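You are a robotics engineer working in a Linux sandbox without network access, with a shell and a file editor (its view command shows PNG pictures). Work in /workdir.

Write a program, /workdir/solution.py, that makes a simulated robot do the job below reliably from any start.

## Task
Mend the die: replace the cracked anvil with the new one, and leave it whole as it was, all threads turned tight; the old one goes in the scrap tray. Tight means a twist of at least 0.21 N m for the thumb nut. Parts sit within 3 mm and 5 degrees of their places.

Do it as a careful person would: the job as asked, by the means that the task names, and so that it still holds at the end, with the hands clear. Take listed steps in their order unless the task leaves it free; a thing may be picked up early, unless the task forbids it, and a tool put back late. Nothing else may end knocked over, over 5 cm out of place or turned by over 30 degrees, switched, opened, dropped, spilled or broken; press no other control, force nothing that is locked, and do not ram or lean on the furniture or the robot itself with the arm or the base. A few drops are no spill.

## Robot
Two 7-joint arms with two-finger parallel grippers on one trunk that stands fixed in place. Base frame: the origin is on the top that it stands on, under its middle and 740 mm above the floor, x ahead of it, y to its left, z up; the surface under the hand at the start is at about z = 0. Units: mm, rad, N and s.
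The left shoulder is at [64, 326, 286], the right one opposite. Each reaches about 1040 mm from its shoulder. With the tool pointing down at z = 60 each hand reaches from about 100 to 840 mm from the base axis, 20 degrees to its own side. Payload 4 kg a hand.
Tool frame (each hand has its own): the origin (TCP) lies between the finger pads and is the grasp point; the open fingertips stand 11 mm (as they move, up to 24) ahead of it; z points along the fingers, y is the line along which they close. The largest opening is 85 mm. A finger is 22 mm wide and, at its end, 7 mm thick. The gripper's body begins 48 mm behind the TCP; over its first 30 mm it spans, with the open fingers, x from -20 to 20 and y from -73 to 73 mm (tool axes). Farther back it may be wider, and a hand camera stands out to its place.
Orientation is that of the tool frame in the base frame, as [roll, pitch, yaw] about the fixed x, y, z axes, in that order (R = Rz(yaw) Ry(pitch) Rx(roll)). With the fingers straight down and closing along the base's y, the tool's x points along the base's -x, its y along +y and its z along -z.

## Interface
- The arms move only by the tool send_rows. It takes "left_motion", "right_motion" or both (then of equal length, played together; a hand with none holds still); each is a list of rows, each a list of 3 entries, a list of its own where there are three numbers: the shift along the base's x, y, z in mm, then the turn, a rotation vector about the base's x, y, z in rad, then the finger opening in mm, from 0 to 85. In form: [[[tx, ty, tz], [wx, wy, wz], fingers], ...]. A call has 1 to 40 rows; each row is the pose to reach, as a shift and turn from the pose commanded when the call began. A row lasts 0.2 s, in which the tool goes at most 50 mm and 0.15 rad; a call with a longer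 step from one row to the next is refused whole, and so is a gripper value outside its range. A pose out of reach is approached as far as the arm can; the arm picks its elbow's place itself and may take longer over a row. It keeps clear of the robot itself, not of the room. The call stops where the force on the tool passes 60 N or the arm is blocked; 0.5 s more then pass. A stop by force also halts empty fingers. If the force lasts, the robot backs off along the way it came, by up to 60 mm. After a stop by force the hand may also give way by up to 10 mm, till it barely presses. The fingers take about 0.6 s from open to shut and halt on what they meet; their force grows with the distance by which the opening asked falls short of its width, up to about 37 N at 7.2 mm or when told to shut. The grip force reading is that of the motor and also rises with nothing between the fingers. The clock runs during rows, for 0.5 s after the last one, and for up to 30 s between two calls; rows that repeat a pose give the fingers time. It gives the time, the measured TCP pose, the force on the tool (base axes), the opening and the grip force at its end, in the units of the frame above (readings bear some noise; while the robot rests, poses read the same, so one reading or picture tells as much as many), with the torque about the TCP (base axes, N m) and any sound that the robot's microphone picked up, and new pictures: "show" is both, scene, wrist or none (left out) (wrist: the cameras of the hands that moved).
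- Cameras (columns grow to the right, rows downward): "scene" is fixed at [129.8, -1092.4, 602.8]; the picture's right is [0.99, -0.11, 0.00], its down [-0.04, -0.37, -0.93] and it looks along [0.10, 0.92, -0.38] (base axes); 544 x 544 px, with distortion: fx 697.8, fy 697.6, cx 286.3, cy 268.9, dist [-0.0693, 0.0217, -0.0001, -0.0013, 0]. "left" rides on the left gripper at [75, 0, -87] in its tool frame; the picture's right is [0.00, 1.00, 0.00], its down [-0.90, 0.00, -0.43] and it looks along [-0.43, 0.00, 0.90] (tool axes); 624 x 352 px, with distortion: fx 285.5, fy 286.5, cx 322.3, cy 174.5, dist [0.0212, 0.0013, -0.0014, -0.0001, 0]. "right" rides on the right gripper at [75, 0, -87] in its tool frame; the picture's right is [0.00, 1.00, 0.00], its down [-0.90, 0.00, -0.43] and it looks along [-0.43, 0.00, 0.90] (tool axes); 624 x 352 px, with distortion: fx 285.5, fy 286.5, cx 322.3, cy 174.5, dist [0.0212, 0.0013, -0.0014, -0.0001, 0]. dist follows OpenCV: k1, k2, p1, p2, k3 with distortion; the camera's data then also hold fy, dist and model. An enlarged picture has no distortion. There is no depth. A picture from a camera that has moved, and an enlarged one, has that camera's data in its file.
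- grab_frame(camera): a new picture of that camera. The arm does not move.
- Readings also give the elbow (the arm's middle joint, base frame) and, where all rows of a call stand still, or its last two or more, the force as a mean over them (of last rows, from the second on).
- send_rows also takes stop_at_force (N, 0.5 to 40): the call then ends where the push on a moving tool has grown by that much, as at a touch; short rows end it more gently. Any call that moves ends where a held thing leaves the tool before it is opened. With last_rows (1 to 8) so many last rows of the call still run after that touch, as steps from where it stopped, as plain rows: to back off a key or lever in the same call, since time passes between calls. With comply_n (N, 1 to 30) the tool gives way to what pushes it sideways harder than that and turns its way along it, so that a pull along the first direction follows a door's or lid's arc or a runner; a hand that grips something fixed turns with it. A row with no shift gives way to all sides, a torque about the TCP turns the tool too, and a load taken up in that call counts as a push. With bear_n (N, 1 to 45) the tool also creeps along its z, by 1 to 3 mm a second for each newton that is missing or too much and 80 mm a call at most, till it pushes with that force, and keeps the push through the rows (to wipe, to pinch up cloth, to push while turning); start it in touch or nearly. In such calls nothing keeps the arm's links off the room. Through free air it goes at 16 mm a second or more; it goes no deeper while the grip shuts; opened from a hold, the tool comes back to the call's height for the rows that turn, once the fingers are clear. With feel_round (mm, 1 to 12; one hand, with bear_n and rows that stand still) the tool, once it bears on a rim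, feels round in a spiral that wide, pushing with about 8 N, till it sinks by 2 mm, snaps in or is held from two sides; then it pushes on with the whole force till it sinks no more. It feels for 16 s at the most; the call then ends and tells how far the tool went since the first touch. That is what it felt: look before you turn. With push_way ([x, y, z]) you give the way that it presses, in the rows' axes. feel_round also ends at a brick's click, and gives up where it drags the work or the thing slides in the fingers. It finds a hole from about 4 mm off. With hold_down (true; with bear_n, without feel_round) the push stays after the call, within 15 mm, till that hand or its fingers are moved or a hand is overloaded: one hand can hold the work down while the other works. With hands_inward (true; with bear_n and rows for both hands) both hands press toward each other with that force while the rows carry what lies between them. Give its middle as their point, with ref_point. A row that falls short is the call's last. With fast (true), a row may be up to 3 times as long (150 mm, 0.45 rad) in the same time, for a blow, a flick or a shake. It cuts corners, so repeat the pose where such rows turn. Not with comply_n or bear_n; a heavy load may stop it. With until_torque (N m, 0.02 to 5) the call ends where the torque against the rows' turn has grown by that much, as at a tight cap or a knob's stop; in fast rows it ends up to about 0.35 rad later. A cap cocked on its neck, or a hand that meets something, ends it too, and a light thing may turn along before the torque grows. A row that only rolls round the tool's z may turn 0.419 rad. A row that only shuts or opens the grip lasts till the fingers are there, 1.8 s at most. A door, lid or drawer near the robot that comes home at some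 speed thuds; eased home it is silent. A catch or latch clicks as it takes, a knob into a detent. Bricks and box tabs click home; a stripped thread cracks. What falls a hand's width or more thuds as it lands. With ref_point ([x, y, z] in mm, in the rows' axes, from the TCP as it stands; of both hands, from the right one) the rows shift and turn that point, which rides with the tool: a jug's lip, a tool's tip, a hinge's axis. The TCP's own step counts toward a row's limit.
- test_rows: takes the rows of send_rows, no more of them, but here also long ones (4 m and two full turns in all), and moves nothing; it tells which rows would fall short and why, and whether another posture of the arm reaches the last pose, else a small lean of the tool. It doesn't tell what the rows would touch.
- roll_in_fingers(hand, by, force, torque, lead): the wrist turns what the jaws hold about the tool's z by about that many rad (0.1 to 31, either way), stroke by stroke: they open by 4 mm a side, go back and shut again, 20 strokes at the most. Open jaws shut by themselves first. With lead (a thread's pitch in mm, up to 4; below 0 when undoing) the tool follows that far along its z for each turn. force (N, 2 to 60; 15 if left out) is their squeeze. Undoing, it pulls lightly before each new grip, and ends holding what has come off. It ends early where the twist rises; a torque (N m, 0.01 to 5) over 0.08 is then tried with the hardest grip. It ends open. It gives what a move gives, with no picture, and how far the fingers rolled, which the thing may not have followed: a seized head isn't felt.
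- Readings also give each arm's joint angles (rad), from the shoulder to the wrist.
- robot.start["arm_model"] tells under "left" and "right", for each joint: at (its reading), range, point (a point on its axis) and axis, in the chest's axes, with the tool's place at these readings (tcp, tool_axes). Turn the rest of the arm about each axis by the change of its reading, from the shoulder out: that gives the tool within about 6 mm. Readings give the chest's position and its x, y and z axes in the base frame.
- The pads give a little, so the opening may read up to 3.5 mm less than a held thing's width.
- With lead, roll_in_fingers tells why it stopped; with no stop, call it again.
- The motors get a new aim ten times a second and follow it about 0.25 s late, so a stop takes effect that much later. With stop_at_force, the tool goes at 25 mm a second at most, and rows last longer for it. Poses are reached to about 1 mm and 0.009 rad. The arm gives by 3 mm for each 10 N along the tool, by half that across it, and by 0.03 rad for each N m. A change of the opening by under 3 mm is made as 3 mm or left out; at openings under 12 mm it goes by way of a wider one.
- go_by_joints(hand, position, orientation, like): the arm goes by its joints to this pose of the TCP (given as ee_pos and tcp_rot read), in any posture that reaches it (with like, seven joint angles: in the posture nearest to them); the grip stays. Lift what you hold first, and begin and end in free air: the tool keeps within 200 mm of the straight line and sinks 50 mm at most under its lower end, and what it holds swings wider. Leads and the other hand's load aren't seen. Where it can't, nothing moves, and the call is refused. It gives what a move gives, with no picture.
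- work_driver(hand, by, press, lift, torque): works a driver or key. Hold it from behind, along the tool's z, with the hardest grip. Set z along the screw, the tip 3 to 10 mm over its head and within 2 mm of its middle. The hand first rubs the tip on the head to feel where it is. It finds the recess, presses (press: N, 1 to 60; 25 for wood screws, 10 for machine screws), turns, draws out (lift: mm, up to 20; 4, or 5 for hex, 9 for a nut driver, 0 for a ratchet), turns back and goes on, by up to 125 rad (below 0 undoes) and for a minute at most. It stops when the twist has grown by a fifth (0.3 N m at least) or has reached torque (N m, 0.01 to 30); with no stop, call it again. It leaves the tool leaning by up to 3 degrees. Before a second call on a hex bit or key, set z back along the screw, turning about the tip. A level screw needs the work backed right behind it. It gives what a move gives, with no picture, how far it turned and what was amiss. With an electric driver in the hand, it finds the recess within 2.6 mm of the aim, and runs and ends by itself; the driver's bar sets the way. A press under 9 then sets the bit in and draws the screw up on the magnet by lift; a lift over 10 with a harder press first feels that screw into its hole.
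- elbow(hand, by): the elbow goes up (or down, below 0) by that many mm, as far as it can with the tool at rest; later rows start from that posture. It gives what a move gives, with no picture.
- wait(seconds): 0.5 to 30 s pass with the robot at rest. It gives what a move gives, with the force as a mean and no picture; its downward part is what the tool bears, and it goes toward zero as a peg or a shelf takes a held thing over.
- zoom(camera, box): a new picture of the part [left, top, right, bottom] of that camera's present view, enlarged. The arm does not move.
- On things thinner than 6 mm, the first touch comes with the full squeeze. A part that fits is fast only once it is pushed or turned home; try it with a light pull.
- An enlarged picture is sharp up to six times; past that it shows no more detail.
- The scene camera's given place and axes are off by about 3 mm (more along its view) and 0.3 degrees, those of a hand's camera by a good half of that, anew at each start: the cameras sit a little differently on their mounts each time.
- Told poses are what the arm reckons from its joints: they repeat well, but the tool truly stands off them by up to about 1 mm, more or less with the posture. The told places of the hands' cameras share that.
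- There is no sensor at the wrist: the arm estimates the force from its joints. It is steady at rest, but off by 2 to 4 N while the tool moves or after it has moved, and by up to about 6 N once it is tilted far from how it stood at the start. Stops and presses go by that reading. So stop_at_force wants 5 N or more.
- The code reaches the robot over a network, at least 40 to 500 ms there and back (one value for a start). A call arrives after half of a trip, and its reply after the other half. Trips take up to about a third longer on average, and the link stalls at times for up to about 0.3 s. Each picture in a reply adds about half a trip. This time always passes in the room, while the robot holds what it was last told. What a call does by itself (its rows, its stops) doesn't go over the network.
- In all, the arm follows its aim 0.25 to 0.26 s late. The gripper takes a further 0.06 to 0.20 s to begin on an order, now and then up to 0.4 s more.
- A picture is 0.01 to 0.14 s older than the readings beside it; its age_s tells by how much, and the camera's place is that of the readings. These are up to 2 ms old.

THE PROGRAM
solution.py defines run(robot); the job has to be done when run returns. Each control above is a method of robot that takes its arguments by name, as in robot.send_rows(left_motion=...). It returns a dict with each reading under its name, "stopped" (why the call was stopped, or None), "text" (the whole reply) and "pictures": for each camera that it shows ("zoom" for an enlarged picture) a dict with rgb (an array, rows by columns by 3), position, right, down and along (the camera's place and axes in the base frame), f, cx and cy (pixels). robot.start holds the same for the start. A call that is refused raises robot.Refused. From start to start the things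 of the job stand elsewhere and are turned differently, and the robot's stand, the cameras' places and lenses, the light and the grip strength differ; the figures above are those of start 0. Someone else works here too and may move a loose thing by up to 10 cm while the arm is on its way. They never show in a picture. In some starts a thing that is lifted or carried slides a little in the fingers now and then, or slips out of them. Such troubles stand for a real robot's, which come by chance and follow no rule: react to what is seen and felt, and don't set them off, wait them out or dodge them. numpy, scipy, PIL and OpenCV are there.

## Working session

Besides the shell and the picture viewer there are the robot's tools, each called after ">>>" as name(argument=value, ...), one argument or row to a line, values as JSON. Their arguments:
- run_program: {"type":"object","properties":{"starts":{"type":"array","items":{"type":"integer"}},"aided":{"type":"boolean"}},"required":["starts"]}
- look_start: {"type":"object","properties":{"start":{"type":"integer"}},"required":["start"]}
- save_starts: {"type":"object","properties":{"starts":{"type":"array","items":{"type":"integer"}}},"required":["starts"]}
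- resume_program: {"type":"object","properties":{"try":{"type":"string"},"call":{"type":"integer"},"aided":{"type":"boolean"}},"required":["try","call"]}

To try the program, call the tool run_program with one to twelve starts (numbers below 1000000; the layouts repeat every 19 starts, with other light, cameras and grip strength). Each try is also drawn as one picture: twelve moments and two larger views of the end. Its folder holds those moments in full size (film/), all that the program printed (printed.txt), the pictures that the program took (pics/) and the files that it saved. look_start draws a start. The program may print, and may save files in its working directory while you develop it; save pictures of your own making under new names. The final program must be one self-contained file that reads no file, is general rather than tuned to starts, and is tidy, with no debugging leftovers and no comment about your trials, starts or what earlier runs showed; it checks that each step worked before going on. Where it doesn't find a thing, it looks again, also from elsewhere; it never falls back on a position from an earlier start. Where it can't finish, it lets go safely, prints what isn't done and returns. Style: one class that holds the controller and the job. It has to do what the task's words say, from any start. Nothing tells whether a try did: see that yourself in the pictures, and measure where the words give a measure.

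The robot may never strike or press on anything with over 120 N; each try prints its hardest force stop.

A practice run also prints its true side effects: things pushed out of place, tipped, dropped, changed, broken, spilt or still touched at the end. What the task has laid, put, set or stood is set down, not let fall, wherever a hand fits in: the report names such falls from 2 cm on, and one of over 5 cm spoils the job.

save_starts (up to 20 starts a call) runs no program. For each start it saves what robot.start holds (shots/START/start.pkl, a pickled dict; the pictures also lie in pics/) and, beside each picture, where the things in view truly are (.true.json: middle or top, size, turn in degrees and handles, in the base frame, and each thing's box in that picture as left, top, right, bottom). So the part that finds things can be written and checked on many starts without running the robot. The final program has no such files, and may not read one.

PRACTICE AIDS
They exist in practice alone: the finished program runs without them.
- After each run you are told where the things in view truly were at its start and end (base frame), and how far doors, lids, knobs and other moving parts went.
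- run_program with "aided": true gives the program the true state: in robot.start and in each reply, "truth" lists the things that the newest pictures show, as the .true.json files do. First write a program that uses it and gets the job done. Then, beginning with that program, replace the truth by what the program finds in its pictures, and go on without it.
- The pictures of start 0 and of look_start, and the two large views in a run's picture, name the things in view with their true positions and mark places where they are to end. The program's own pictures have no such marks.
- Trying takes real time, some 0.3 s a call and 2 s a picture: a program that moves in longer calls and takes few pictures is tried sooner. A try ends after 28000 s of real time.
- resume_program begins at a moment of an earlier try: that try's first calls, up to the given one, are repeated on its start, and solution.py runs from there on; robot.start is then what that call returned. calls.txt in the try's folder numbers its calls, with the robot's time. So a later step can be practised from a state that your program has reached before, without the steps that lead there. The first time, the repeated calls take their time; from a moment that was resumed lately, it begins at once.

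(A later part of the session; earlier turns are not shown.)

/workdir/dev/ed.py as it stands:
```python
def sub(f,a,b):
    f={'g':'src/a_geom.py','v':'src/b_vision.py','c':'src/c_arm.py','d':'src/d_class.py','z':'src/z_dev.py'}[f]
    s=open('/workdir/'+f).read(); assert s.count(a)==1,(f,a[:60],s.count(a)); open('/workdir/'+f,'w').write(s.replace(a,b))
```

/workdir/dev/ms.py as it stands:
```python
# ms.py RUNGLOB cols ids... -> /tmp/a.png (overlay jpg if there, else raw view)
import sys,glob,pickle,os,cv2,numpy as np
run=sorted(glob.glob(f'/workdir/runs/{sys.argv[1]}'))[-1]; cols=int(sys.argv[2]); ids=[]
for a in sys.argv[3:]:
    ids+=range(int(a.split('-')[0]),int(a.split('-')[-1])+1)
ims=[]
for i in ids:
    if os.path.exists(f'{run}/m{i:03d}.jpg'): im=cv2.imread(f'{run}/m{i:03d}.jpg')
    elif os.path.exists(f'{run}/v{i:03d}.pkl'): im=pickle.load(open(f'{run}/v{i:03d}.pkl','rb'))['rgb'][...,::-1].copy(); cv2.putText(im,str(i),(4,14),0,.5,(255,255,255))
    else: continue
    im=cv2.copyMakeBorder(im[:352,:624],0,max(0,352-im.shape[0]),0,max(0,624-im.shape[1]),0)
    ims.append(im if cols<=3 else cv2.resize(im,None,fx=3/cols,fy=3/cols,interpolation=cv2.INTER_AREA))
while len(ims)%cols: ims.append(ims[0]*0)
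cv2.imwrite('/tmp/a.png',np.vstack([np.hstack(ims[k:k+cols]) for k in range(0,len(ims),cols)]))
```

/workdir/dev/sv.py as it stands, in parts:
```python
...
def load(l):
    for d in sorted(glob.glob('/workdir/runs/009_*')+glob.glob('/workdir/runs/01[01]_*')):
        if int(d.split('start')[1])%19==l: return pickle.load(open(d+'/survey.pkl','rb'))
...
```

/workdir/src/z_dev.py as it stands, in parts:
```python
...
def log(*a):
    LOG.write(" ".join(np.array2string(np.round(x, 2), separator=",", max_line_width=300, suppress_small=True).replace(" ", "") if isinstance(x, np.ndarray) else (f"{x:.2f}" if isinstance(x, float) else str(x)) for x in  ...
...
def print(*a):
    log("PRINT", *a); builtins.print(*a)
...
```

```bash
cd /workdir && sed -n '/STEP put_on thumb nut 1/,$p' runs/016_start11/log.txt | grep -v "test_rows" | cut -c1-330 | sed -e 's/ err \[[^]]*\]//' -e 's/ q3,7 / q/' -e 's/stopped in row \([0-9]*\) (.* hand): the force on the tool changed.*/TOUCH\1/' | awk 'NR<=62'
```

```text
STEP put_on thumb nut 1 # 355
   # 357 t707 l send 13  [609.3,45.,86.6,-36.67,-0.29] F [-0.7,0.8,0.4] T 0.09 g 45.20 q[0.37,0.37]
  MEAS [57] thumb nut 1 True 0.84 d [-0.37,0.74,0.01] [0.,0.,0.] -> [607.71,45.84,0.02,-6.83,-0.] true [(608, 45, 0, 66, 0)] 0.1s
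   # 360 t710 l send 3  [608.1,45.4,57.2,-36.67,-0.29] F [-0.5,0.4,0.3] T 0.02 g 39.20 q[0.36,0.38]
   # 361 t713 l send 7 10 [607.7,46.,26.2,-36.67,-0.29] F [0.8,1.,0.8] T 0.14 g 39.20 q[0.34,0.39]
   # 362 t714 l send 1  [607.6,45.9,27.,-36.67,-0.29] F [0.4,1.2,1.2] T 0.14 g 29.10 q[0.34,0.39]
   # 363 t716 l send 4 30 [608.2,46.,41.4,-36.67,-0.29] F [-0.4,2.3,-2.7] T -0.06 g 29.10 q[0.35,0.38]
   # 365 t719 l send 8  [534.8,151.8,198.4,-17.99,-0.17] F [0.3,0.,-1.4] T -0.04 g 29.10 q[0.5,0.2]
  MEAS [58] die True 0.98 d [-0.15,-0.37,-0.01] [0.,0.,0.12] -> [510.24,94.83,-0.04,-100.7,-0.] true [(510, 95, 0, -101, 0)] 0.0s
   # 368 t722 l send 4  [521.8,155.9,141.4,-18.11,-0.29] F [-1.,0.2,0.3] T -0.04 g 29.10 q[0.49,0.25]
  MEAS [59] thumb nut 1 True 0.94 d [-0.11,0.02,-0.18] [0.,-0.17,0.] -> [521.73,155.8,114.6,11.89,0.01] true [(522, 155, 115, 85, 0)] 0.0s
  GRIP [-0.17,0.02,26.8] -0.15
   # 370 t724 l send 1  [522.1,155.6,139.,-18.11,-0.29] F [0.3,-0.5,0.4] T 0.10 g 29.10 q[0.49,0.25]
   # 371 t725 l send 1  [522.2,155.6,137.1,-18.11,-0.29] F [0.6,-0.2,0.1] T 0.09 g 29.10 q[0.48,0.25]
   # 372 t726 l send 1  [521.9,155.7,134.3,-18.11,-0.23] F [-1.,0.5,-0.2] T -0.04 g 29.10 q[0.49,0.25]
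   # 373 t727 l send 1  [521.5,156.4,131.6,-18.11,-0.29] F [-1.2,1.5,-1.5] T 0.12 g 29.10 q[0.48,0.26]
   # 374 t728 l send 1  [521.3,154.5,130.3,-18.11,-0.11] F [-0.6,0.6,-1.5] T 0.11 g 29.10 q[0.48,0.25]
   # 375 t730 l send 5 6 [522.,155.5,122.9,-18.11,-0.11] F [-0.3,1.8,-0.3] T 0.03 g 28.80 q[0.48,0.25]
   # 376 t732 l send 4 8 [521.4,155.9,120.3,-18.11,-0.23] F [-2.4,1.5,0.3] T 0.18 g 28.80 q[0.48,0.26] TOUCH3
   # 377 t734 l send 1  [521.5,154.9,120.4,-18.11,-0.23] F [-0.4,1.8,0.2] T 0.14 g 46.00 q[0.48,0.26]
   # 378 t736 l send 7 15 [521.6,154.9,150.3,-18.11,-0.23] F [-0.8,0.3,-0.6] T -0.10 g 46.00 q[0.49,0.23]
   # 380 t738 l send 3  [523.9,155.1,185.2,-18.11,-0.23] F [-2.5,1.,0.2] T -0.04 g 46.00 q[0.5,0.21]
  MEAS [60] thumb nut 1 True 0.86 d [0.2,0.16,1.31] [0.,0.,0.] -> [521.96,155.91,94.76,-100.7,-0.] true [(521, 156, 93, 88, 0)] 0.0s
STEP tighten thumb nut 1 # 381
   # 383 t746 l send 26  [522.2,155.1,151.4,128.17,-0.] F [-0.1,1.4,-1.3] T -0.03 g 40.00 q[1.12,-1.96]
   # 384 t748 l send 7 10 [522.1,155.,120.9,128.11,-0.] F [-0.2,0.,-0.6] T 0.08 g 40.00 q[1.08,-1.93]
   # 385 t749 l send 1  [522.1,154.9,121.2,128.11,0.] F [-0.6,-0.3,-0.4] T 0.05 g 28.80 q[1.08,-1.92]
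   # 386 t755 l send 13  [522.4,156.4,119.6,-170.28,0.] F [-2.3,3.8,-0.2] T -0.02 g 28.80 q[-1.13,1.89]
   # 387 t756 l send 1  [522.1,155.1,120.3,-169.88,-0.] F [-0.7,0.4,-0.3] T 0.07 g 40.00 q[-1.13,1.88]
   # 388 t761 l send 13  [521.9,154.6,120.5,128.4,0.06] F [0.6,1.8,-1.1] T 0.07 g 40.00 q[1.31,-1.8]
   # 389 t762 l send 1  [521.9,155.1,120.,128.11,0.11] F [1.,1.8,-0.4] T 0.01 g 29.60 q[1.31,-1.8]
   # 390 t768 l send 13  [522.5,156.2,118.4,-170.28,0.11] F [-5.1,2.6,0.2] T 0.06 g 29.60 q[-1.17,1.87]
   # 391 t769 l send 1  [522.8,156.2,118.5,-170.23,0.17] F [-0.2,0.8,0.] T 0.01 g 39.60 q[-1.17,1.87]
   # 392 t774 l send 13  [522.,154.5,119.3,128.46,0.11] F [-0.8,1.6,1.5] T 0.06 g 39.60 q[1.2,-1.86]
   # 393 t776 l send 1  [522.2,155.,119.4,128.17,0.11] F [-0.4,1.1,0.9] T 0.04 g 30.00 q[1.19,-1.86]
   # 394 t781 l send 13  [522.8,156.3,118.,-169.71,0.29] F [-1.5,2.,-1.2] T -0.03 g 30.00 q[-1.17,1.86]
   # 395 t782 l send 1  [521.9,154.7,118.6,-169.71,0.29] F [-1.6,0.1,-0.2] T 0.05 g 40.00 q[-1.17,1.85]
   # 396 t787 l send 13  [522.4,155.,118.3,128.4,0.11] F [-1.6,2.,0.2] T 0.02 g 40.00 q[1.2,-1.86]
   # 397 t788 l send 1  [522.,155.1,118.1,128.17,-0.] F [-1.1,2.4,0.8] T -0.04 g 29.10 q[1.19,-1.86]
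   # 398 t794 l send 13  [521.8,156.2,116.8,-170.,0.11] F [-5.1,1.6,-0.6] T 0.11 g 28.80 q[-1.2,1.84]
   # 399 t795 l send 1  [522.1,154.9,117.6,-170.,0.17] F [-1.,0.9,-0.1] T 0.00 g 40.00 q[-1.2,1.84]
   # 400 t800 l send 13  [521.7,154.4,117.1,128.51,0.11] F [-0.8,-0.4,-0.3] T 0.03 g 40.00 q[1.3,-1.81]
   # 401 t801 l send 1  [522.,155.2,116.8,128.29,-0.] F [0.,0.5,0.1] T 0.00 g 29.60 q[1.3,-1.8]
   # 402 t806 l send 13  [522.9,156.3,116.,-169.88,0.11] F [-1.,2.,-1.3] T 0.04 g 28.80 q[-1.2,1.84]
   # 403 t808 l send 1  [521.8,155.1,116.3,-169.88,0.17] F [0.4,3.2,-0.6] T -0.04 g 40.00 q[-1.2,1.84]
   # 404 t813 l send 13  [521.7,154.1,116.6,128.29,0.11] F [-1.4,1.4,0.4] T -0.03 g 40.00 q[1.3,-1.8]
   # 405 t814 l send 1  [521.8,155.2,116.4,128.11,0.11] F [-1.5,0.8,1.2] T 0.02 g 29.60 q[1.29,-1.8]
   # 406 t819 l send 13  [522.2,156.1,115.,-169.77,0.11] F [-5.6,2.,-1.2] T 0.02 g 29.60 q[-1.23,1.82]
   # 407 t821 l send 1  [522.7,156.2,115.2,-170.,0.23] F [0.3,-0.3,0.1] T -0.01 g 39.60 q[-1.23,1.82]
   # 408 t826 l send 13  [521.7,155.2,115.1,128.51,0.29] F [-2.5,1.3,-0.6] T -0.01 g 39.60 q[1.18,-1.86]
   # 409 t828 l send 1  [522.,155.2,115.9,128.29,0.29] F [-2.1,1.2,-0.2] T -0.09 g 30.00 q[1.18,-1.86]
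   # 410 t833 l send 13  [522.2,156.3,114.5,-170.11,0.11] F [-5.8,3.3,-0.5] T 0.10 g 30.00 q[-1.24,1.82]
   # 411 t834 l send 1  [522.5,156.3,114.6,-170.,0.17] F [0.2,0.9,-1.5] T 0.05 g 40.00 q[-1.23,1.82]
   # 412 t840 l send 13  [521.5,154.7,115.,128.57,0.23] F [-1.3,2.,-1.] T -0.02 g 40.00 q[1.18,-1.86]
   # 413 t841 l send 1  [521.9,155.3,114.9,128.29,0.17] F [0.4,2.3,-1.1] T 0.04 g 28.80 q[1.18,-1.86]
   # 414 t846 l send 13  [522.1,156.1,113.4,-169.88,0.17] F [-4.1,2.8,-0.4] T 0.05 g 28.80 q[-1.27,1.8]
   # 415 t847 l send 1  [522.3,154.9,113.3,-170.,0.29] F [-0.5,0.6,0.5] T -0.03 g 40.00 q[-1.26,1.8]
   # 416 t852 l send 13  [521.8,154.4,113.,128.4,0.17] F [-2.3,-0.4,-0.5] T -0.05 g 40.00 q[1.29,-1.8]
   # 417 t876 l roll 0  [521.3,155.5,112.4,-123.7,0.] F [0.8,1.2,-1.6] T 0.03 g 44.80 q[0.04,1.82] fingers rolled: 4.136 strokes: 3 stopped: the twist at the wrist rose to the torque asked for
   # 418 t877 l send 1  [521.3,155.5,112.4,-123.7,0.] F [0.8,1.4,-1.5] T 0.02 g 44.80 q[0.04,1.82]
   # 419 t879 l send 7 15 [521.2,155.9,143.,-123.59,0.11] F [-0.2,-0.7,-1.1] T -0.15 g 44.80 q[0.03,1.82]
   # 421 t881 l send 4  [520.9,153.5,178.1,-123.7,0.11] F [-2.1,3.,-0.5] T 0.01 g 44.40 q[0.03,1.81]
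```

```bash
cd /workdir && cat > dev/lg.sh <<'E'
#!/bin/bash
# lg.sh RUN 'from' 'to' : compact log
sed -n "/$2/,/${3:-ZZZZ}/p" /workdir/runs/$1/log.txt | sed -e 's/ err \[[^]]*\]//' -e 's/ q3,7 [^ ]*//' -e 's/stopped in row \([0-9]*\) (.* hand): the force on the tool changed.*/TOUCH\1/' -e 's/-0\.\]/0]/g' -e 's/ T [-0-9.]*//' -e 's/ [0-9.]*s$//' -e 's/^ *//' -e 's/ send//' | cut -c1-${W:-200}
E
chmod +x dev/lg.sh
for s in 6 8 9 11 12; do echo == $s; dev/lg.sh 016_start$s "STEP tighten" | grep -E "roll|MEAS.*nut|PRINT" | head -9 | cut -c1-210; done
python - <<'E'
import pickle,glob
for s in (11,):
    for f in sorted(glob.glob(f'/workdir/runs/016_start{s}/v*.pkl'))[54:68]:
        v=pickle.load(open(f,'rb')); print(f[-7:-4],[(t['name'][:9],t['centre'][2],t['tilt']) for t in v['truth'] if t['name'] in('stripper plate','die spring','punch plate','thumb nut','anvil')])
E
```

```text
== 6
# 525 t878 l roll 0  [630.1,46.9,113.4,76.03,0.4] F [-1.2,-1.2,0.1] g 44.00 fingers rolled: 0.716 strokes: 2 stopped: the twist at the wrist rose to the torque asked for
MEAS [81] thumb nut 1 True 0.91 d [0.14,0.01,-0.37] [0.,0.,0.] -> [630.47,47.62,85.43,138.89,0] true [(630, 48, 85, 113, 0)]
MEAS [82] thumb nut 2 True 0.91 d [-0.25,0.21,0.03] [0.,0.,0.] -> [511.37,20.85,0.05,-98.41,0] true [(512, 21, 0, -66, 0)]
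MEAS [84] thumb nut 2 True 0.90 d [-0.23,-0.22,-0.25] [0.,0.33,0.] -> [537.12,129.48,115.2,-86.07,-0.2] true [(537, 129, 115, -54, 0)]
MEAS [85] thumb nut 2 True 0.81 d [0.24,-0.14,1.46] [0.,0.,0.] -> [537.1,129.13,94.71,138.85,0] true [(537, 129, 93, -56, 0)]
# 592 t1038 l roll 0  [536.9,129.2,112.2,103.3,-0.11] F [0.9,0.1,0.8] g 44.90 fingers rolled: 0.367 strokes: 2 stopped: the twist at the wrist rose to the torque asked for
MEAS [86] thumb nut 2 True 0.84 d [0.03,-0.12,1.71] [0.,0.,0.] -> [536.89,129.14,87.47,138.85,0] true [(537, 129, 87, -75, 0)]
== 8
# 437 t798 l roll 0  [613.9,55.1,112.4,-19.31,0.11] F [-2.7,-0.2,-0.5] g 44.90 fingers rolled: 5.428 strokes: 4 stopped: the twist at the wrist rose to the torque asked for
MEAS [63] thumb nut 1 True 0.91 d [0.02,-0.15,-1.04] [0.,0.,0.] -> [613.83,54.94,85.05,101.25,0] true [(614, 56, 85, -19, 0)]
MEAS [64] thumb nut 2 True 0.81 d [-0.45,0.22,0.07] [0.,0.,0.] -> [511.49,44.08,0.11,-152.19,0] true [(511, 44, 0, -107, 0)]
MEAS [66] thumb nut 2 True 0.90 d [-0.76,0.22,-0.23] [0.,0.07,0.] -> [588.51,176.56,114.65,-146.18,0.07] true [(589, 177, 115, -99, 0)]
MEAS [67] thumb nut 2 True 0.86 d [0.22,-0.04,0.58] [0.,0.,0.] -> [589.64,176.57,94.16,101.15,0] true [(589, 177, 93, -99, 0)]
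# 500 t937 l roll 0  [590.2,175.9,112.6,115.28,0.] F [-2.6,2.7,0.9] g 44.50 fingers rolled: 0.297 strokes: 2 stopped: the twist at the wrist rose to the torque asked for
MEAS [68] thumb nut 2 True 0.88 d [0.19,0.14,2.93] [0.,0.,0.] -> [589.62,176.75,89.02,101.15,0] true [(589, 177, 89, -63, 0)]
PRINT Setback: the thumb nut 2 is not down on the plate.
# 519 t985 l roll 0  [589.3,177.4,113.3,117.17,0] F [0.1,1.5,0.6] g 44.50 fingers rolled: 0.192 strokes: 2 stopped: the twist at the wrist rose to the torque asked for
== 9
# 417 t721 r roll 0  [333.9,33.5,112.,-168.39,0.11] F [-1.1,0.5,-1.2] g 44.80 fingers rolled: 1.187 strokes: 2 stopped: the twist at the wrist rose to the torque asked for
MEAS [61] thumb nut 1 True 0.95 d [-0.08,0.43,-0.09] [0.,0.,0.] -> [333.69,33.57,85.45,111.,0] true [(333, 33, 85, -130, 0)]
MEAS [62] thumb nut 2 True 0.91 d [-0.39,-0.55,0.03] [0.,0.,0.] -> [404.62,114.62,0.06,-161.73,0] true [(404, 115, 0, 94, 0)]
PRINT Setback: the fingers did not close on the thumb nut 2.
MEAS [63] thumb nut 2 False 0.00 d [0.,0.,0.] [0.,0.,0.] -> [404.62,114.62,0.06,-161.73,0] true [(429, 27, 0, 107, 0)]
PRINT Setback: the thumb nut 2 was not where it had been.
MEAS [66] thumb nut 2 True 0.81 d [1.43,2.67,0.05] [0.,0.,0.] -> [428.87,26.35,0.05,0.,0] true [(429, 27, 0, 107, 0)]
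MEAS [68] thumb nut 2 True 0.96 d [-0.,-0.03,0.23] [0.,0.46,0.] -> [290.05,148.37,114.62,-1.62,-0.4] true [(290, 149, 115, 105, 0)]
MEAS [69] thumb nut 2 True 0.80 d [0.1,0.23,1.11] [0.,0.,0.] -> [289.39,148.94,94.16,110.98,0] true [(289, 149, 93, 103, 0)]
== 11
# 417 t876 l roll 0  [521.3,155.5,112.4,-123.7,0.] F [0.8,1.2,-1.6] g 44.80 fingers rolled: 4.136 strokes: 3 stopped: the twist at the wrist rose to the torque asked for
MEAS [61] thumb nut 1 True 0.88 d [0.01,0.16,-0.69] [0.,0.,0.] -> [521.77,155.92,85.26,-100.7,0] true [(522, 155, 84, -43, 0)]
MEAS [62] thumb nut 2 True 0.86 d [-0.49,1.06,0.01] [0.,0.,0.] -> [427.63,189.58,0.04,54.82,0] true [(428, 189, 0, 100, 0)]
MEAS [64] thumb nut 2 True 0.94 d [-0.2,-0.04,0.49] [0.,-0.08,0.] -> [499.17,35.23,114.55,79.09,-0.18] true [(500, 34, 115, 125, 1)]
MEAS [65] thumb nut 2 True 0.94 d [-0.07,0.,-0.12] [0.,0.12,0.] -> [498.98,34.62,115.27,79.09,-0.06] true [(499, 34, 115, 125, 1)]
MEAS [66] thumb nut 2 True 0.92 d [-0.2,-0.07,-0.18] [0.,0.16,0.] -> [498.71,35.17,114.85,79.09,0.02] true [(499, 34, 115, 125, 1)]
MEAS [67] thumb nut 2 True 0.96 d [0.36,0.25,-0.18] [0.,0.08,0.] -> [499.3,33.94,114.63,79.61,0.12] true [(499, 33, 115, 125, 1)]
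MEAS [68] thumb nut 2 True 0.96 d [-0.34,-0.32,0.49] [0.,-0.2,0.] -> [498.89,35.16,114.63,79.61,-0.1] true [(499, 34, 115, 125, 1)]
MEAS [69] thumb nut 2 True 0.86 d [-0.36,-0.51,1.08] [0.,0.,0.] -> [498.81,33.89,94.55,-100.8,0] true [(498, 34, 93, 125, 0)]
== 12
# 529 t874 r roll 0  [458.5,-154.,111.4,-105.71,0.11] F [-0.4,1.4,-0.9] g 44.80 fingers rolled: 7.994 strokes: 3
# 530 t905 r roll 0  [458.9,-153.4,111.1,-65.43,-0.4] F [0.2,1.,-0.7] g 44.80 fingers rolled: 3.072 strokes: 3 stopped: the twist at the wrist rose to the torque asked for
MEAS [77] thumb nut 1 True 0.77 d [-0.03,-0.37,-0.71] [0.,0.,0.] -> [458.63,-154.02,85.36,-130.89,0] true [(459, -153, 84, 80, 0)]
MEAS [78] thumb nut 2 True 0.95 d [-0.78,-0.88,-0.01] [0.,0.,0.] -> [343.32,-137.06,0.01,13.81,0] true [(344, -137, 0, -123, 0)]
MEAS [80] thumb nut 2 True 0.88 d [-0.23,0.31,0.5] [0.,-0.08,0.] -> [376.46,-247.79,113.9,4.58,-0.04] true [(377, -247, 114, -133, 0)]
MEAS [81] thumb nut 2 True 0.83 d [0.13,0.08,0.13] [0.,0.,0.] -> [377.19,-247.19,93.68,-130.75,0] true [(377, -247, 93, -135, 0)]
# 593 t1041 r roll 0  [377.2,-246.6,114.,157.79,-0.29] F [0.2,-0.1,-0.8] g 42.20 fingers rolled: 0.035 strokes: 2 stopped: the twist at the wrist rose to the torque asked for
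MEAS [82] thumb nut 2 True 0.83 d [0.43,0.74,3.8] [0.,0.,0.] -> [377.49,-246.52,89.85,-130.75,0] true [(377, -247, 90, -129, 0)]
PRINT Setback: the thumb nut 2 is not down on the plate.
055 [('anvil', 30.0, 0), ('stripper ', 37.0, 0), ('die sprin', 56.0, 0), ('die sprin', 56.0, 0), ('punch pla', 113.0, 0), ('thumb nut', 8.0, 0), ('thumb nut', 8.0, 0)]
056 [('anvil', 30.0, 0), ('stripper ', 37.0, 0), ('die sprin', 56.0, 0), ('die sprin', 56.0, 0), ('punch pla', 71.0, 0), ('thumb nut', 8.0, 0), ('thumb nut', 8.0, 0)]
057 [('anvil', 30.0, 0), ('stripper ', 37.0, 0), ('die sprin', 56.0, 0), ('die sprin', 56.0, 0), ('punch pla', 71.0, 0), ('thumb nut', 8.0, 0), ('thumb nut', 8.0, 0)]
058 [('anvil', 30.0, 0), ('stripper ', 37.0, 0), ('die sprin', 56.0, 0), ('die sprin', 56.0, 0), ('punch pla', 71.0, 0), ('thumb nut', 180.0, 0), ('thumb nut', 8.0, 0)]
059 [('anvil', 30.0, 0), ('stripper ', 37.0, 0), ('die sprin', 56.0, 0), ('die sprin', 56.0, 0), ('punch pla', 71.0, 0), ('thumb nut', 123.0, 0), ('thumb nut', 8.0, 0)]
060 [('anvil', 30.0, 0), ('stripper ', 37.0, 0), ('die sprin', 56.0, 0), ('die sprin', 56.0, 0), ('punch pla', 71.0, 0), ('thumb nut', 101.0, 0), ('thumb nut', 8.0, 0)]
061 [('anvil', 30.0, 0), ('stripper ', 38.0, 4), ('die sprin', 54.0, 3), ('die sprin', 61.0, 3), ('punch pla', 72.0, 4), ('thumb nut', 92.0, 0), ('thumb nut', 8.0, 0)]
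062 [('anvil', 30.0, 0), ('stripper ', 38.0, 4), ('die sprin', 54.0, 3), ('die sprin', 61.0, 3), ('punch pla', 72.0, 4), ('thumb nut', 92.0, 0), ('thumb nut', 8.0, 0)]
063 [('anvil', 30.0, 0), ('stripper ', 38.0, 4), ('die sprin', 54.0, 3), ('die sprin', 61.0, 3), ('punch pla', 72.0, 4), ('thumb nut', 92.0, 0), ('thumb nut', 181.0, 1)]
064 [('anvil', 30.0, 0), ('stripper ', 38.0, 4), ('die sprin', 54.0, 3), ('die sprin', 61.0, 3), ('punch pla', 72.0, 4), ('thumb nut', 92.0, 0), ('thumb nut', 123.0, 1)]
065 [('anvil', 30.0, 0), ('stripper ', 38.0, 4), ('die sprin', 54.0, 3), ('die sprin', 61.0, 3), ('punch pla', 72.0, 4), ('thumb nut', 92.0, 0), ('thumb nut', 124.0, 1)]
066 [('anvil', 30.0, 0), ('stripper ', 38.0, 4), ('die sprin', 54.0, 3), ('die sprin', 61.0, 3), ('punch pla', 72.0, 4), ('thumb nut', 92.0, 0), ('thumb nut', 123.0, 1)]
067 [('anvil', 30.0, 0), ('stripper ', 38.0, 4), ('die sprin', 54.0, 3), ('die sprin', 61.0, 3), ('punch pla', 72.0, 4), ('thumb nut', 92.0, 0), ('thumb nut', 123.0, 1)]
068 [('anvil', 30.0, 0), ('stripper ', 38.0, 4), ('die sprin', 54.0, 3), ('die sprin', 61.0, 3), ('punch pla', 72.0, 4), ('thumb nut', 92.0, 0), ('thumb nut', 123.0, 1)]
```

```bash
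cd /workdir
dev/lg.sh 016_start7 "STEP take_off stripper" | sed -n 6,22p; echo; dev/lg.sh 016_start12 "STEP put_on spring 2" "STEP put_on punch" | grep -v "^# [0-9]* t[0-9]* . 1  " | sed -n 8,32p
```

```text
# 188 t410 r 1  [474.4,-57.6,55.3,86.86,-0.11] F [0.7,-2.4,2.6] g 50.00
# 189 t413 r 15 30 [474.4,-57.4,128.4,86.8,-0.11] F [0.4,-1.9,-2.3] g 50.00
# 191 t416 r 10  [644.6,-148.6,71.2,86.8,-0.11] F [0.2,-1.6,-2.4] g 50.00
MEAS [31] stripper plate True 1.00 d [0.17,-0.7,-0.61] [0.,-0.34,0.] -> [643.92,-148.4,50.42,-93.2,-0.23] true [(644, -148, 50, 87, 0)]
GRIP [0.12,-0.7,20.78] 0.34
# 194 t420 r 9 8 [645.6,-148.9,35.4,86.97,-0.52] F [2.2,-3.2,-4.7] g 50.00 TOUCH9
# 195 t422 r 13 6 [645.3,-147.8,33.5,86.97,-0.69] F [1.6,-0.5,-2.3] g 50.00 TOUCH5
# 196 t423 r 12 6 [644.6,-148.8,32.9,86.97,-0.63] F [0.8,-3.4,-0.5] g 50.00 TOUCH4
# 197 t425 r 12 6 [645.3,-147.9,32.3,87.09,-0.4] F [-0.2,-2.6,-3.1] g 50.00 TOUCH4
PRINT Setback: the stripper plate did not touch down where expected.
# 198 t427 r 7 25 [644.7,-148.5,62.7,86.97,-0.4] F [-0.8,-2.,-3.1] g 50.00
# 200 t429 r 3  [644.1,-149.,71.5,87.09,-0.4] F [-1.,-1.2,-3.7] g 50.00
MEAS [33] stripper plate True 1.00 d [-0.45,0.39,0.83] [0.,6.19,0.] -> [643.8,-148.52,49.93,-92.91,6.25] true [(644, -149, 41, 87, 7)]
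GRIP [0.32,-0.31,21.57] -5.85
# 203 t432 r 9 8 [644.5,-147.,35.6,86.97,5.21] F [-0.5,-1.,-3.2] g 50.00 TOUCH9
# 204 t434 r 13 6 [644.8,-146.8,33.9,87.03,5.1] F [0.,-2.5,-1.1] g 50.00 TOUCH4
# 205 t435 r 12 6 [644.7,-146.7,33.7,87.03,5.1] F [0.4,-1.,-1.] g 50.00 TOUCH4

MEAS [50] die True 0.99 d [-0.23,0.09,0.1] [0.,0.,0.08] -> [417.81,-200.36,0.04,-130.89,0] true [(418, -200, 0, 49, 0)]
# 314 t534 r 4  [376.2,-247.8,148.8,19.31,0.4] F [0.2,-0.4,-0.4] g 21.10
MEAS [51] spring 2 True 0.93 d [-0.04,0.3,-0.12] [0.,0.33,0.] -> [376.83,-248.03,114.09,-130.69,-0.16] true [(377, -248, 114, 53, 0)]
GRIP [0.76,0.3,34.7] -0.29
# 321 t541 r 5 6 [376.1,-247.2,130.9,19.31,0.4] F [0.7,0.6,-0.6] g 21.10
# 322 t544 r 13 14 [376.,-246.9,81.,19.31,0.4] F [0.3,0.2,-1.2] g 21.10
# 323 t546 r 6 8 [376.4,-246.7,74.3,19.31,0.34] F [-0.7,0.2,3.6] g 21.10 TOUCH6
# 325 t549 r 7 15 [376.4,-247.3,103.4,19.31,0.34] F [-0.6,0.,-1.1] g 38.10
# 327 t551 r 3  [379.8,-246.3,146.6,19.31,0.23] F [-0.3,-0.1,-1.5] g 38.10
MEAS [52] spring 2 False 0.47 d [0.23,0.37,-0.17] [0.,0.,0.] -> [377.23,-247.23,40.04,-130.89,0] true [(378, -246, 40, 53, 0)]
PRINT Setback: the spring 2 does not sit on its seat.
# 330 t554 r 7 25 [380.,-246.7,176.6,18.79,0.17] F [0.,-0.4,-1.7] g 54.10
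# 332 t556 r 3  [377.3,-247.3,142.3,18.79,0] F [-0.5,1.,-0.9] g 38.10
MEAS [53] die True 1.00 d [0.25,0.27,0.06] [0.,0.,0.06] -> [418.06,-200.09,0.11,-130.83,0] true [(418, -200, 0, 49, 0)]
# 335 t558 r 3  [376.8,-247.1,133.1,18.79,0] F [0.7,-0.1,-0.9] g 32.00
# 336 t561 r 12 10 [377.,-247.3,74.2,18.79,0] F [0.2,0.,0.1] g 32.00
# 338 t566 r 14 30 [377.8,-247.1,142.1,18.79,-0.11] F [-0.1,-0.2,-0.2] g 20.80
# 340 t568 r 4  [390.,-242.6,198.2,18.79,-0.11] F [0.4,0.3,-1.3] g 20.80
MEAS [54] die True 0.97 d [-0.33,-0.2,-0.01] [0.,0.,-0.07] -> [417.73,-200.29,0.09,-130.9,0] true [(418, -200, 0, 49, 0)]
# 343 t570 r 4  [376.1,-247.8,148.6,18.79,0] F [0.2,-1.1,-1.3] g 20.80
MEAS [55] spring 2 True 0.95 d [0.13,0.19,0.01] [0.,-0.32,0.] -> [376.49,-247.89,113.99,-131.21,-0.3] true [(377, -247, 114, 54, 0)]
GRIP [0.34,0.19,34.61] 0.28
# 350 t576 r 5 6 [376.9,-248.,131.,19.31,0] F [-0.4,0.4,-1.6] g 20.80
# 351 t580 r 13 14 [376.2,-248.1,80.1,19.31,0] F [0.,0.6,-1.6] g 20.80
# 352 t581 r 6 8 [377.,-247.8,72.3,19.31,-0.11] F [-1.3,-0.4,4.4] g 20.80
```

```bash
cd /workdir && dev/lg.sh 016_start11 "STEP put_on thumb nut 2" "STEP tighten" | sed -n 9,36p; for s in 6 7 8 9 11 12; do echo == $s; grep -E "STEP|GRIP" runs/016_start$s/log.txt | sed -e 's/STEP //' -e 's/ *GRIP//' -e 's/take_off/\n-/' -e 's/put_on/\n+/' -e 's/scrap/\nscrap/' | tr '\n' ' ' | sed -e 's/ # [0-9]*//g' -e 's/  */ /g' | cut -c1-1100; echo; done
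```

```text
MEAS [63] die True 1.00 d [0.54,0.47,0.01] [0.,0.,-0.1] -> [510.79,95.3,-0.03,-100.8,0] true [(510, 95, 0, -101, 0)]
# 435 t901 l 4  [499.3,35.,141.5,-40.91,0.11] F [-0.9,1.6,0.2] g 30.00
MEAS [64] thumb nut 2 True 0.94 d [-0.2,-0.04,0.49] [0.,-0.08,0.] -> [499.17,35.23,114.55,79.09,-0.18] true [(500, 34, 115, 125, 1)]
GRIP [-0.2,-0.04,26.95] 0.04
# 437 t903 l 1  [499.4,34.2,140.,-40.91,0.11] F [-0.4,3.4,-0.8] g 30.00
# 438 t904 l 1  [499.3,34.2,136.2,-40.39,-0.17] F [-1.7,0.9,-1.] g 30.00
# 439 t905 l 1  [499.7,34.6,135.6,-40.91,0.11] F [-1.,1.2,-0.1] g 30.00
# 440 t906 l 1  [499.,34.8,131.6,-40.91,-0.4] F [-1.1,2.2,-1.1] g 30.00
# 441 t908 l 1  [499.6,33.5,129.9,-40.91,-0.34] F [-2.2,0.7,-0.2] g 30.00
# 442 t910 l 5 6 [499.,33.6,126.5,-40.91,-0.23] F [-0.1,1.8,0.] g 30.00 TOUCH5
# 443 t911 l 2 25 [498.7,33.5,134.,-40.91,-0.34] F [-2.,1.7,-0.9] g 30.00
# 445 t913 l 3  [499.1,34.4,142.1,-40.91,0] F [0.8,-0.3,-1.7] g 30.00
MEAS [65] thumb nut 2 True 0.94 d [-0.07,0.,-0.12] [0.,0.12,0.] -> [498.98,34.62,115.27,79.09,-0.06] true [(499, 34, 115, 125, 1)]
GRIP [-0.23,-0.04,26.83] -0.02
# 447 t915 l 1  [501.4,34.1,139.4,-40.91,0.11] F [0.1,1.2,-0.4] g 30.00
# 448 t916 l 1  [501.3,34.2,137.3,-40.39,0] F [-1.7,1.8,-1.4] g 30.00
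# 449 t917 l 1  [500.3,34.,133.5,-40.91,0.11] F [-2.2,-1.2,-0.2] g 30.00
# 450 t918 l 1  [501.7,34.9,132.6,-40.91,0] F [-1.3,0.4,-0.7] g 30.00
# 451 t920 l 1  [501.,33.4,130.4,-40.91,0.4] F [0.1,1.8,-1.5] g 30.00
# 452 t922 l 5 6 [501.2,33.6,127.,-40.91,0.4] F [-1.8,1.7,0.1] g 30.00 TOUCH5
# 453 t923 l 2 25 [501.,33.7,133.7,-40.91,0.4] F [-1.8,1.3,-1.7] g 30.00
# 455 t925 l 3  [498.9,34.8,141.5,-40.91,0] F [-1.1,1.7,-3.5] g 30.00
MEAS [66] thumb nut 2 True 0.92 d [-0.2,-0.07,-0.18] [0.,0.16,0.] -> [498.71,35.17,114.85,79.09,0.02] true [(499, 34, 115, 125, 1)]
GRIP [-0.39,-0.11,26.65] -0.10
# 457 t927 l 1  [499.9,36.3,139.6,-40.91,0] F [-1.4,0.7,-1.4] g 30.00
# 458 t928 l 1  [500.4,35.6,135.6,-40.39,0.11] F [-0.9,0.2,0.5] g 30.00
# 459 t929 l 1  [500.7,35.5,135.1,-40.91,0.46] F [-0.7,1.7,-1.3] g 30.00
# 460 t930 l 1  [500.2,35.3,131.6,-40.91,0] F [-1.4,2.3,-2.4] g 30.00
== 6
calibrate - thumb nut 2 [-1.3,-0.12,26.48] 0.07 - thumb nut 1 [-0.26,0.07,27.] -0.04 - punch plate [0.,0.13,33.14] 0.29 - spring 2 [-2.72,-0.16,37.08] 2.15 - spring 1 [-2.61,0.11,36.92] 2.30 - stripper plate [0.15,0.21,21.48] 0.36 scrap cracked anvil [0.15,0.09,31.7] 1.57 + new anvil [0.11,-0.26,33.26] -0.27 [-0.26,-0.22,33.63] -0.18 [-0.19,0.2,33.37] -0.36 [0.01,0.07,33.31] -0.26 [0.14,0.12,33.13] -0.22 + stripper plate [-0.46,0.25,21.9] 0.02 + spring 1 [0.29,-0.29,36.14] -0.10 [0.48,-0.44,38.24] 0.06 + spring 2 [-2.15,-0.03,37.3] 2.11 + punch plate [0.39,0.09,34.63] 0.21 + thumb nut 1 [0.04,-0.03,26.44] 0.15 tighten thumb nut 1 + thumb nut 2 [-0.88,-0.22,26.6] 0.16 tighten thumb nut 2 

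== 7
calibrate - thumb nut 2 [0.19,-0.03,26.9] -0.12 - thumb nut 1 [0.33,-0.1,25.53] -0.52 - punch plate [-0.01,-0.,33.96] 0.12 - spring 2 [0.19,-0.14,35.23] 0.01 - spring 1 [0.34,-0.13,36.18] 0.06 - stripper plate [0.12,-0.7,20.78] 0.34 [0.32,-0.31,21.57] -5.85 [0.36,-0.56,21.2] -9.11 [0.61,-0.35,20.88] -13.27 [0.68,-0.29,20.63] -14.75 

== 8
calibrate - thumb nut 2 [0.62,0.14,27.02] 0.01 - thumb nut 1 [0.03,0.14,26.44] 0.02 - punch plate [0.03,0.25,33.42] -0.33 - spring 2 [-1.69,0.27,34.71] 0.26 - spring 1 [-0.61,0.6,36.] 0.20 - stripper plate [0.27,0.73,21.87] 0.50 scrap cracked anvil [-0.98,0.49,31.71] 1.30 + new anvil [0.02,0.28,33.18] -0.20 [0.32,0.4,32.81] -0.42 [0.32,0.18,32.66] -0.24 + stripper plate [0.18,0.16,21.94] 0.25 + spring 1 [-0.29,0.46,35.58] 0.17 + spring 2 [-0.16,0.22,34.86] -0.03 + punch plate [-0.8,0.43,33.72] 0.37 + thumb nut 1 [0.17,0.15,26.63] -0.00 tighten thumb nut 1 + thumb nut 2 [-0.56,0.22,26.35] -0.04 tighten thumb nut 2 

== 9
calibrate - thumb nut 2 [-0.72,0.23,26.94] 0.22 - thumb nut 1 [0.39,0.57,26.04] -0.03 - punch plate [-0.53,0.25,34.1] -0.21 - spring 2 [-2.99,0.1,37.76] -1.95 - spring 1 [-2.63,0.23,36.91] -1.00 - stripper plate [0.55,0.34,21.55] -0.11 scrap cracked anvil [-0.58,-0.29,32.17] -0.97 + new anvil [-1.24,0.34,33.24] -0.00 + stripper plate [0.39,0.4,21.49] -0.21 + spring 1 [-0.48,0.12,35.75] -0.06 + spring 2 [-1.19,0.06,36.15] 0.06 + punch plate [0.3,0.44,34.3] -0.28 + thumb nut 1 [-0.26,0.22,26.59] -0.57 tighten thumb nut 1 + thumb nut 2 [0.37,-0.03,26.78] 0.23 tighten thumb nut 2 

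== 11
calibrate - thumb nut 2 [-0.51,0.59,27.29] -0.46 - thumb nut 1 [-0.81,0.04,27.26] -0.00 - punch plate [-0.31,0.04,33.34] 0.46 - spring 2 [-0.74,-0.35,36.38] -0.04 - spring 1 [-0.48,0.3,36.07] -0.00 - stripper plate [0.09,0.11,22.7] -0.27 scrap cracked anvil [-0.09,-0.22,31.15] -1.32 + new anvil [-0.9,-0.25,33.31] 0.45 + stripper plate [0.18,0.5,21.13] -0.14 + spring 1 [-0.29,0.02,35.84] -0.00 + spring 2 [0.05,-0.2,35.16] -0.06 + punch plate [0.32,-0.1,32.27] -0.45 + thumb nut 1 [-0.17,0.02,26.8] -0.15 tighten thumb nut 1 + thumb nut 2 [-0.2,-0.04,26.95] 0.04 [-0.23,-0.04,26.83] -0.02 [-0.39,-0.11,26.65] -0.10 [-0.01,0.14,26.47] -0.14 [-0.41,-0.17,26.97] -0.04 tighten thumb nut 2 

== 12
calibrate - thumb nut 2 [-0.8,0.38,25.87] -0.20 - thumb nut 1 [-0.26,0.33,27.34] 0.36 - punch plate [-0.57,-0.16,33.82] 0.85 - spring 2 [-0.68,0.21,35.81] 0.67 - spring 1 [0.22,0.2,35.88] 0.23 - stripper plate [-0.18,0.28,21.87] 0.88 scrap cracked anvil [0.37,0.34,29.98] 1.86 + new anvil [0.49,0.23,33.35] -0.79 + stripper plate [-0.04,-0.01,21.3] 0.44 + spring 1 [-0.46,0.33,36.06] 0.19 + spring 2 [0.76,0.3,34.7] -0.29 [0.34,0.19,34.61] 0.28 [0.47,0.31,34.49] 0.11 [0.48,0.6,34.4] 0.24 [0.35,0.36,34.95] 0.25 + punch plate [0.45,0.05,32.53] 0.31 + thumb nut 1 [-1.05,0.41,27.52] -0.32 tighten thumb nut 1 + thumb nut 2 [-0.32,0.31,26.9] -0.08 tighten thumb nut 2 
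```

```bash
cd /workdir && grep -E "MEAS.*nut" runs/016_start7/log.txt | cut -c1-170; dev/lg.sh 016_start6 "STEP put_on new anvil" "STEP put_on strip" | grep -E "TOUCH|GRIP|MEAS.*die" | head -8; cat > solution.py <<'E'
import numpy as np
def run(robot):
    h="left"
    def p(r,tag): print(tag,r["time_s"],r[h+"_ee_pos"],r[h+"_ft_force"],r[h+"_finger_gap"],[l for l in r["text"].split("\n") if not l.startswith(("left","right","chest","time_s"))],[(t["centre"],t["tilt"]) for t in r.get("truth",[]) if t["name"]=="thumb nut"])
    p(robot.start,"s")
    r=robot.send_rows(left_motion=[[[0,0,0],[0,0,0],0]]*2,bear_n=8,feel_round=3,show="wrist"); p(r,"feel")
    r=robot.send_rows(left_motion=[[[0,0,0],[0,0,0],0]],show="wrist"); p(r,"still")
E
python dev/ms.py 016_start12 2 51 52; cp /tmp/a.png /tmp/b.png
```

```text
  MEAS [11] thumb nut 2 True 0.96 d [0.13,-0.03,0.35] [0.,0.24,0.] -> [379.55,-51.96,49.9,55.78,0.14] true [(379, -52, 50, -56, 0)] 0.0s
  MEAS [12] thumb nut 2 True 0.92 d [0.07,-0.07,0.03] [0.,0.,0.] -> [380.07,-52.07,0.03,55.78,-0.] true [(380, -52, 0, -56, 0)] 0.0s
  MEAS [15] thumb nut 1 True 0.90 d [0.16,-0.1,-1.03] [0.,0.6,0.] -> [571.6,-52.52,50.17,-7.62,0.23] true [(572, -52, 50, -119, 0)] 0.0s
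  MEAS [16] thumb nut 1 True 0.89 d [0.42,-0.34,-0.01] [0.,0.,0.] -> [572.42,-52.34,-0.01,-7.63,-0.] true [(573, -52, 0, -119, 0)] 0.0s
MEAS [50] die True 0.90 d [0.18,-0.24,0.02] [0.,0.,-0.04] -> [583.78,88.57,-0.07,138.86,0] true [(583, 89, 0, 139, 0)]
GRIP [0.11,-0.26,33.26] -0.27
# 278 t505 l 5 6 [584.1,88.7,56.1,-41.08,0] F [-0.8,-0.7,-2.5] g 34.00 TOUCH5
GRIP [-0.26,-0.22,33.63] -0.18
# 288 t515 l 5 6 [585.4,87.9,57.6,-41.08,0.29] F [-1.,-1.4,-0.4] g 34.00 TOUCH5
GRIP [-0.19,0.2,33.37] -0.36
# 298 t524 l 5 6 [584.2,89.,56.1,-41.08,0.23] F [-1.2,-0.5,0.7] g 34.00 TOUCH5
GRIP [0.01,0.07,33.31] -0.26
```

>>> resume_program(
  try="016_start11",
  call=452,
  aided=true,
)

```text
start 11: the program ran to its end; ended at 928 s after 2 calls; force stops 0; side effects: die nut1 is still touched; picture: runs/017_start11/film.png
truly, at the start (base frame, mm): die shoe middle [510.0, 95.0, 50.0], turned -101.0 degrees; anvil middle [392.0, 80.0, 14.0], turned -43.0 degrees; stripper plate middle [510.0, 95.0, 37.0], turned -101.0 degrees; die spring middle [521.0, 156.0, 56.0], turned -101.0 degrees; die spring middle [498.0, 34.0, 56.0], turned -101.0 degrees; punch plate middle [510.0, 95.0, 71.0], turned -101.0 degrees; thumb nut middle [521.0, 156.0, 94.0], turned -101.0 degrees; thumb nut middle [498.0, 34.0, 94.0], turned -101.0 degrees; cracked anvil middle [510.0, 95.0, 29.0], turned -101.0 degrees; scrap tray inside top [179.0, 121.0, 4.0], turned 140.0 degrees; die leaflet middle [570.0, -222.0, 133.0], turned -170.0 degrees; scrap tray middle [179.0, 121.0, 14.0], turned 140.0 degrees; stripper rest middle [670.0, 105.0, 6.0], turned -180.0 degrees
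truly, at the end (base frame, mm): die shoe middle [510.0, 95.0, 50.0], turned -101.0 degrees; anvil middle [510.0, 94.0, 30.0], turned -101.0 degrees; stripper plate middle [510.0, 94.0, 38.0], turned -101.0 degrees; die spring middle [522.0, 156.0, 54.0], turned -101.0 degrees; die spring middle [499.0, 34.0, 61.0], turned -101.0 degrees; punch plate middle [510.0, 95.0, 72.0], turned -101.0 degrees; thumb nut middle [522.0, 156.0, 92.0], turned -43.0 degrees; thumb nut middle [499.0, 34.0, 101.0], turned 125.0 degrees; cracked anvil middle [181.0, 116.0, 18.0], turned -63.0 degrees; scrap tray inside top [179.0, 121.0, 4.0], turned 140.0 degrees; stripper rest middle [670.0, 105.0, 6.0], turned -180.0 degrees; die leaflet middle [570.0, -222.0, 133.0], turned -170.0 degrees; scrap tray middle [179.0, 121.0, 14.0], turned 140.0 degrees; card block middle [850.0, -70.0, 7.0], turned 92.0 degrees
s 921.5 [501.4, 33.6, 126.9] [-1.8, 1.7, 0.1] 30.0 ["stopped in row 5 (left hand): the force on the tool changed by as much as was asked; the commanded pose now lies on the row's line, as far along as the tool got"] [([522.0, 155.0, 92.0], 0), ([501.0, 33.0, 109.0], 1)]
feel 926.7 [498.5, 34.6, 119.8] [-1.2, 1.3, 1.9] 30.0 ['the left tool went since the first touch: [-2.9, 0.9, -7.3]', 'stopped in row 2 (left hand): it sank and bears again, or is held from two sides; the commanded pose is now the measured one'] [([522.0, 156.0, 92.0], 0), ([499.0, 34.0, 101.0], 0)]
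still 928.0 [498.5, 34.6, 119.8] [-1.3, 1.6, 1.9] 30.0 [] [([522.0, 156.0, 92.0], 0), ([499.0, 34.0, 101.0], 0)]
```

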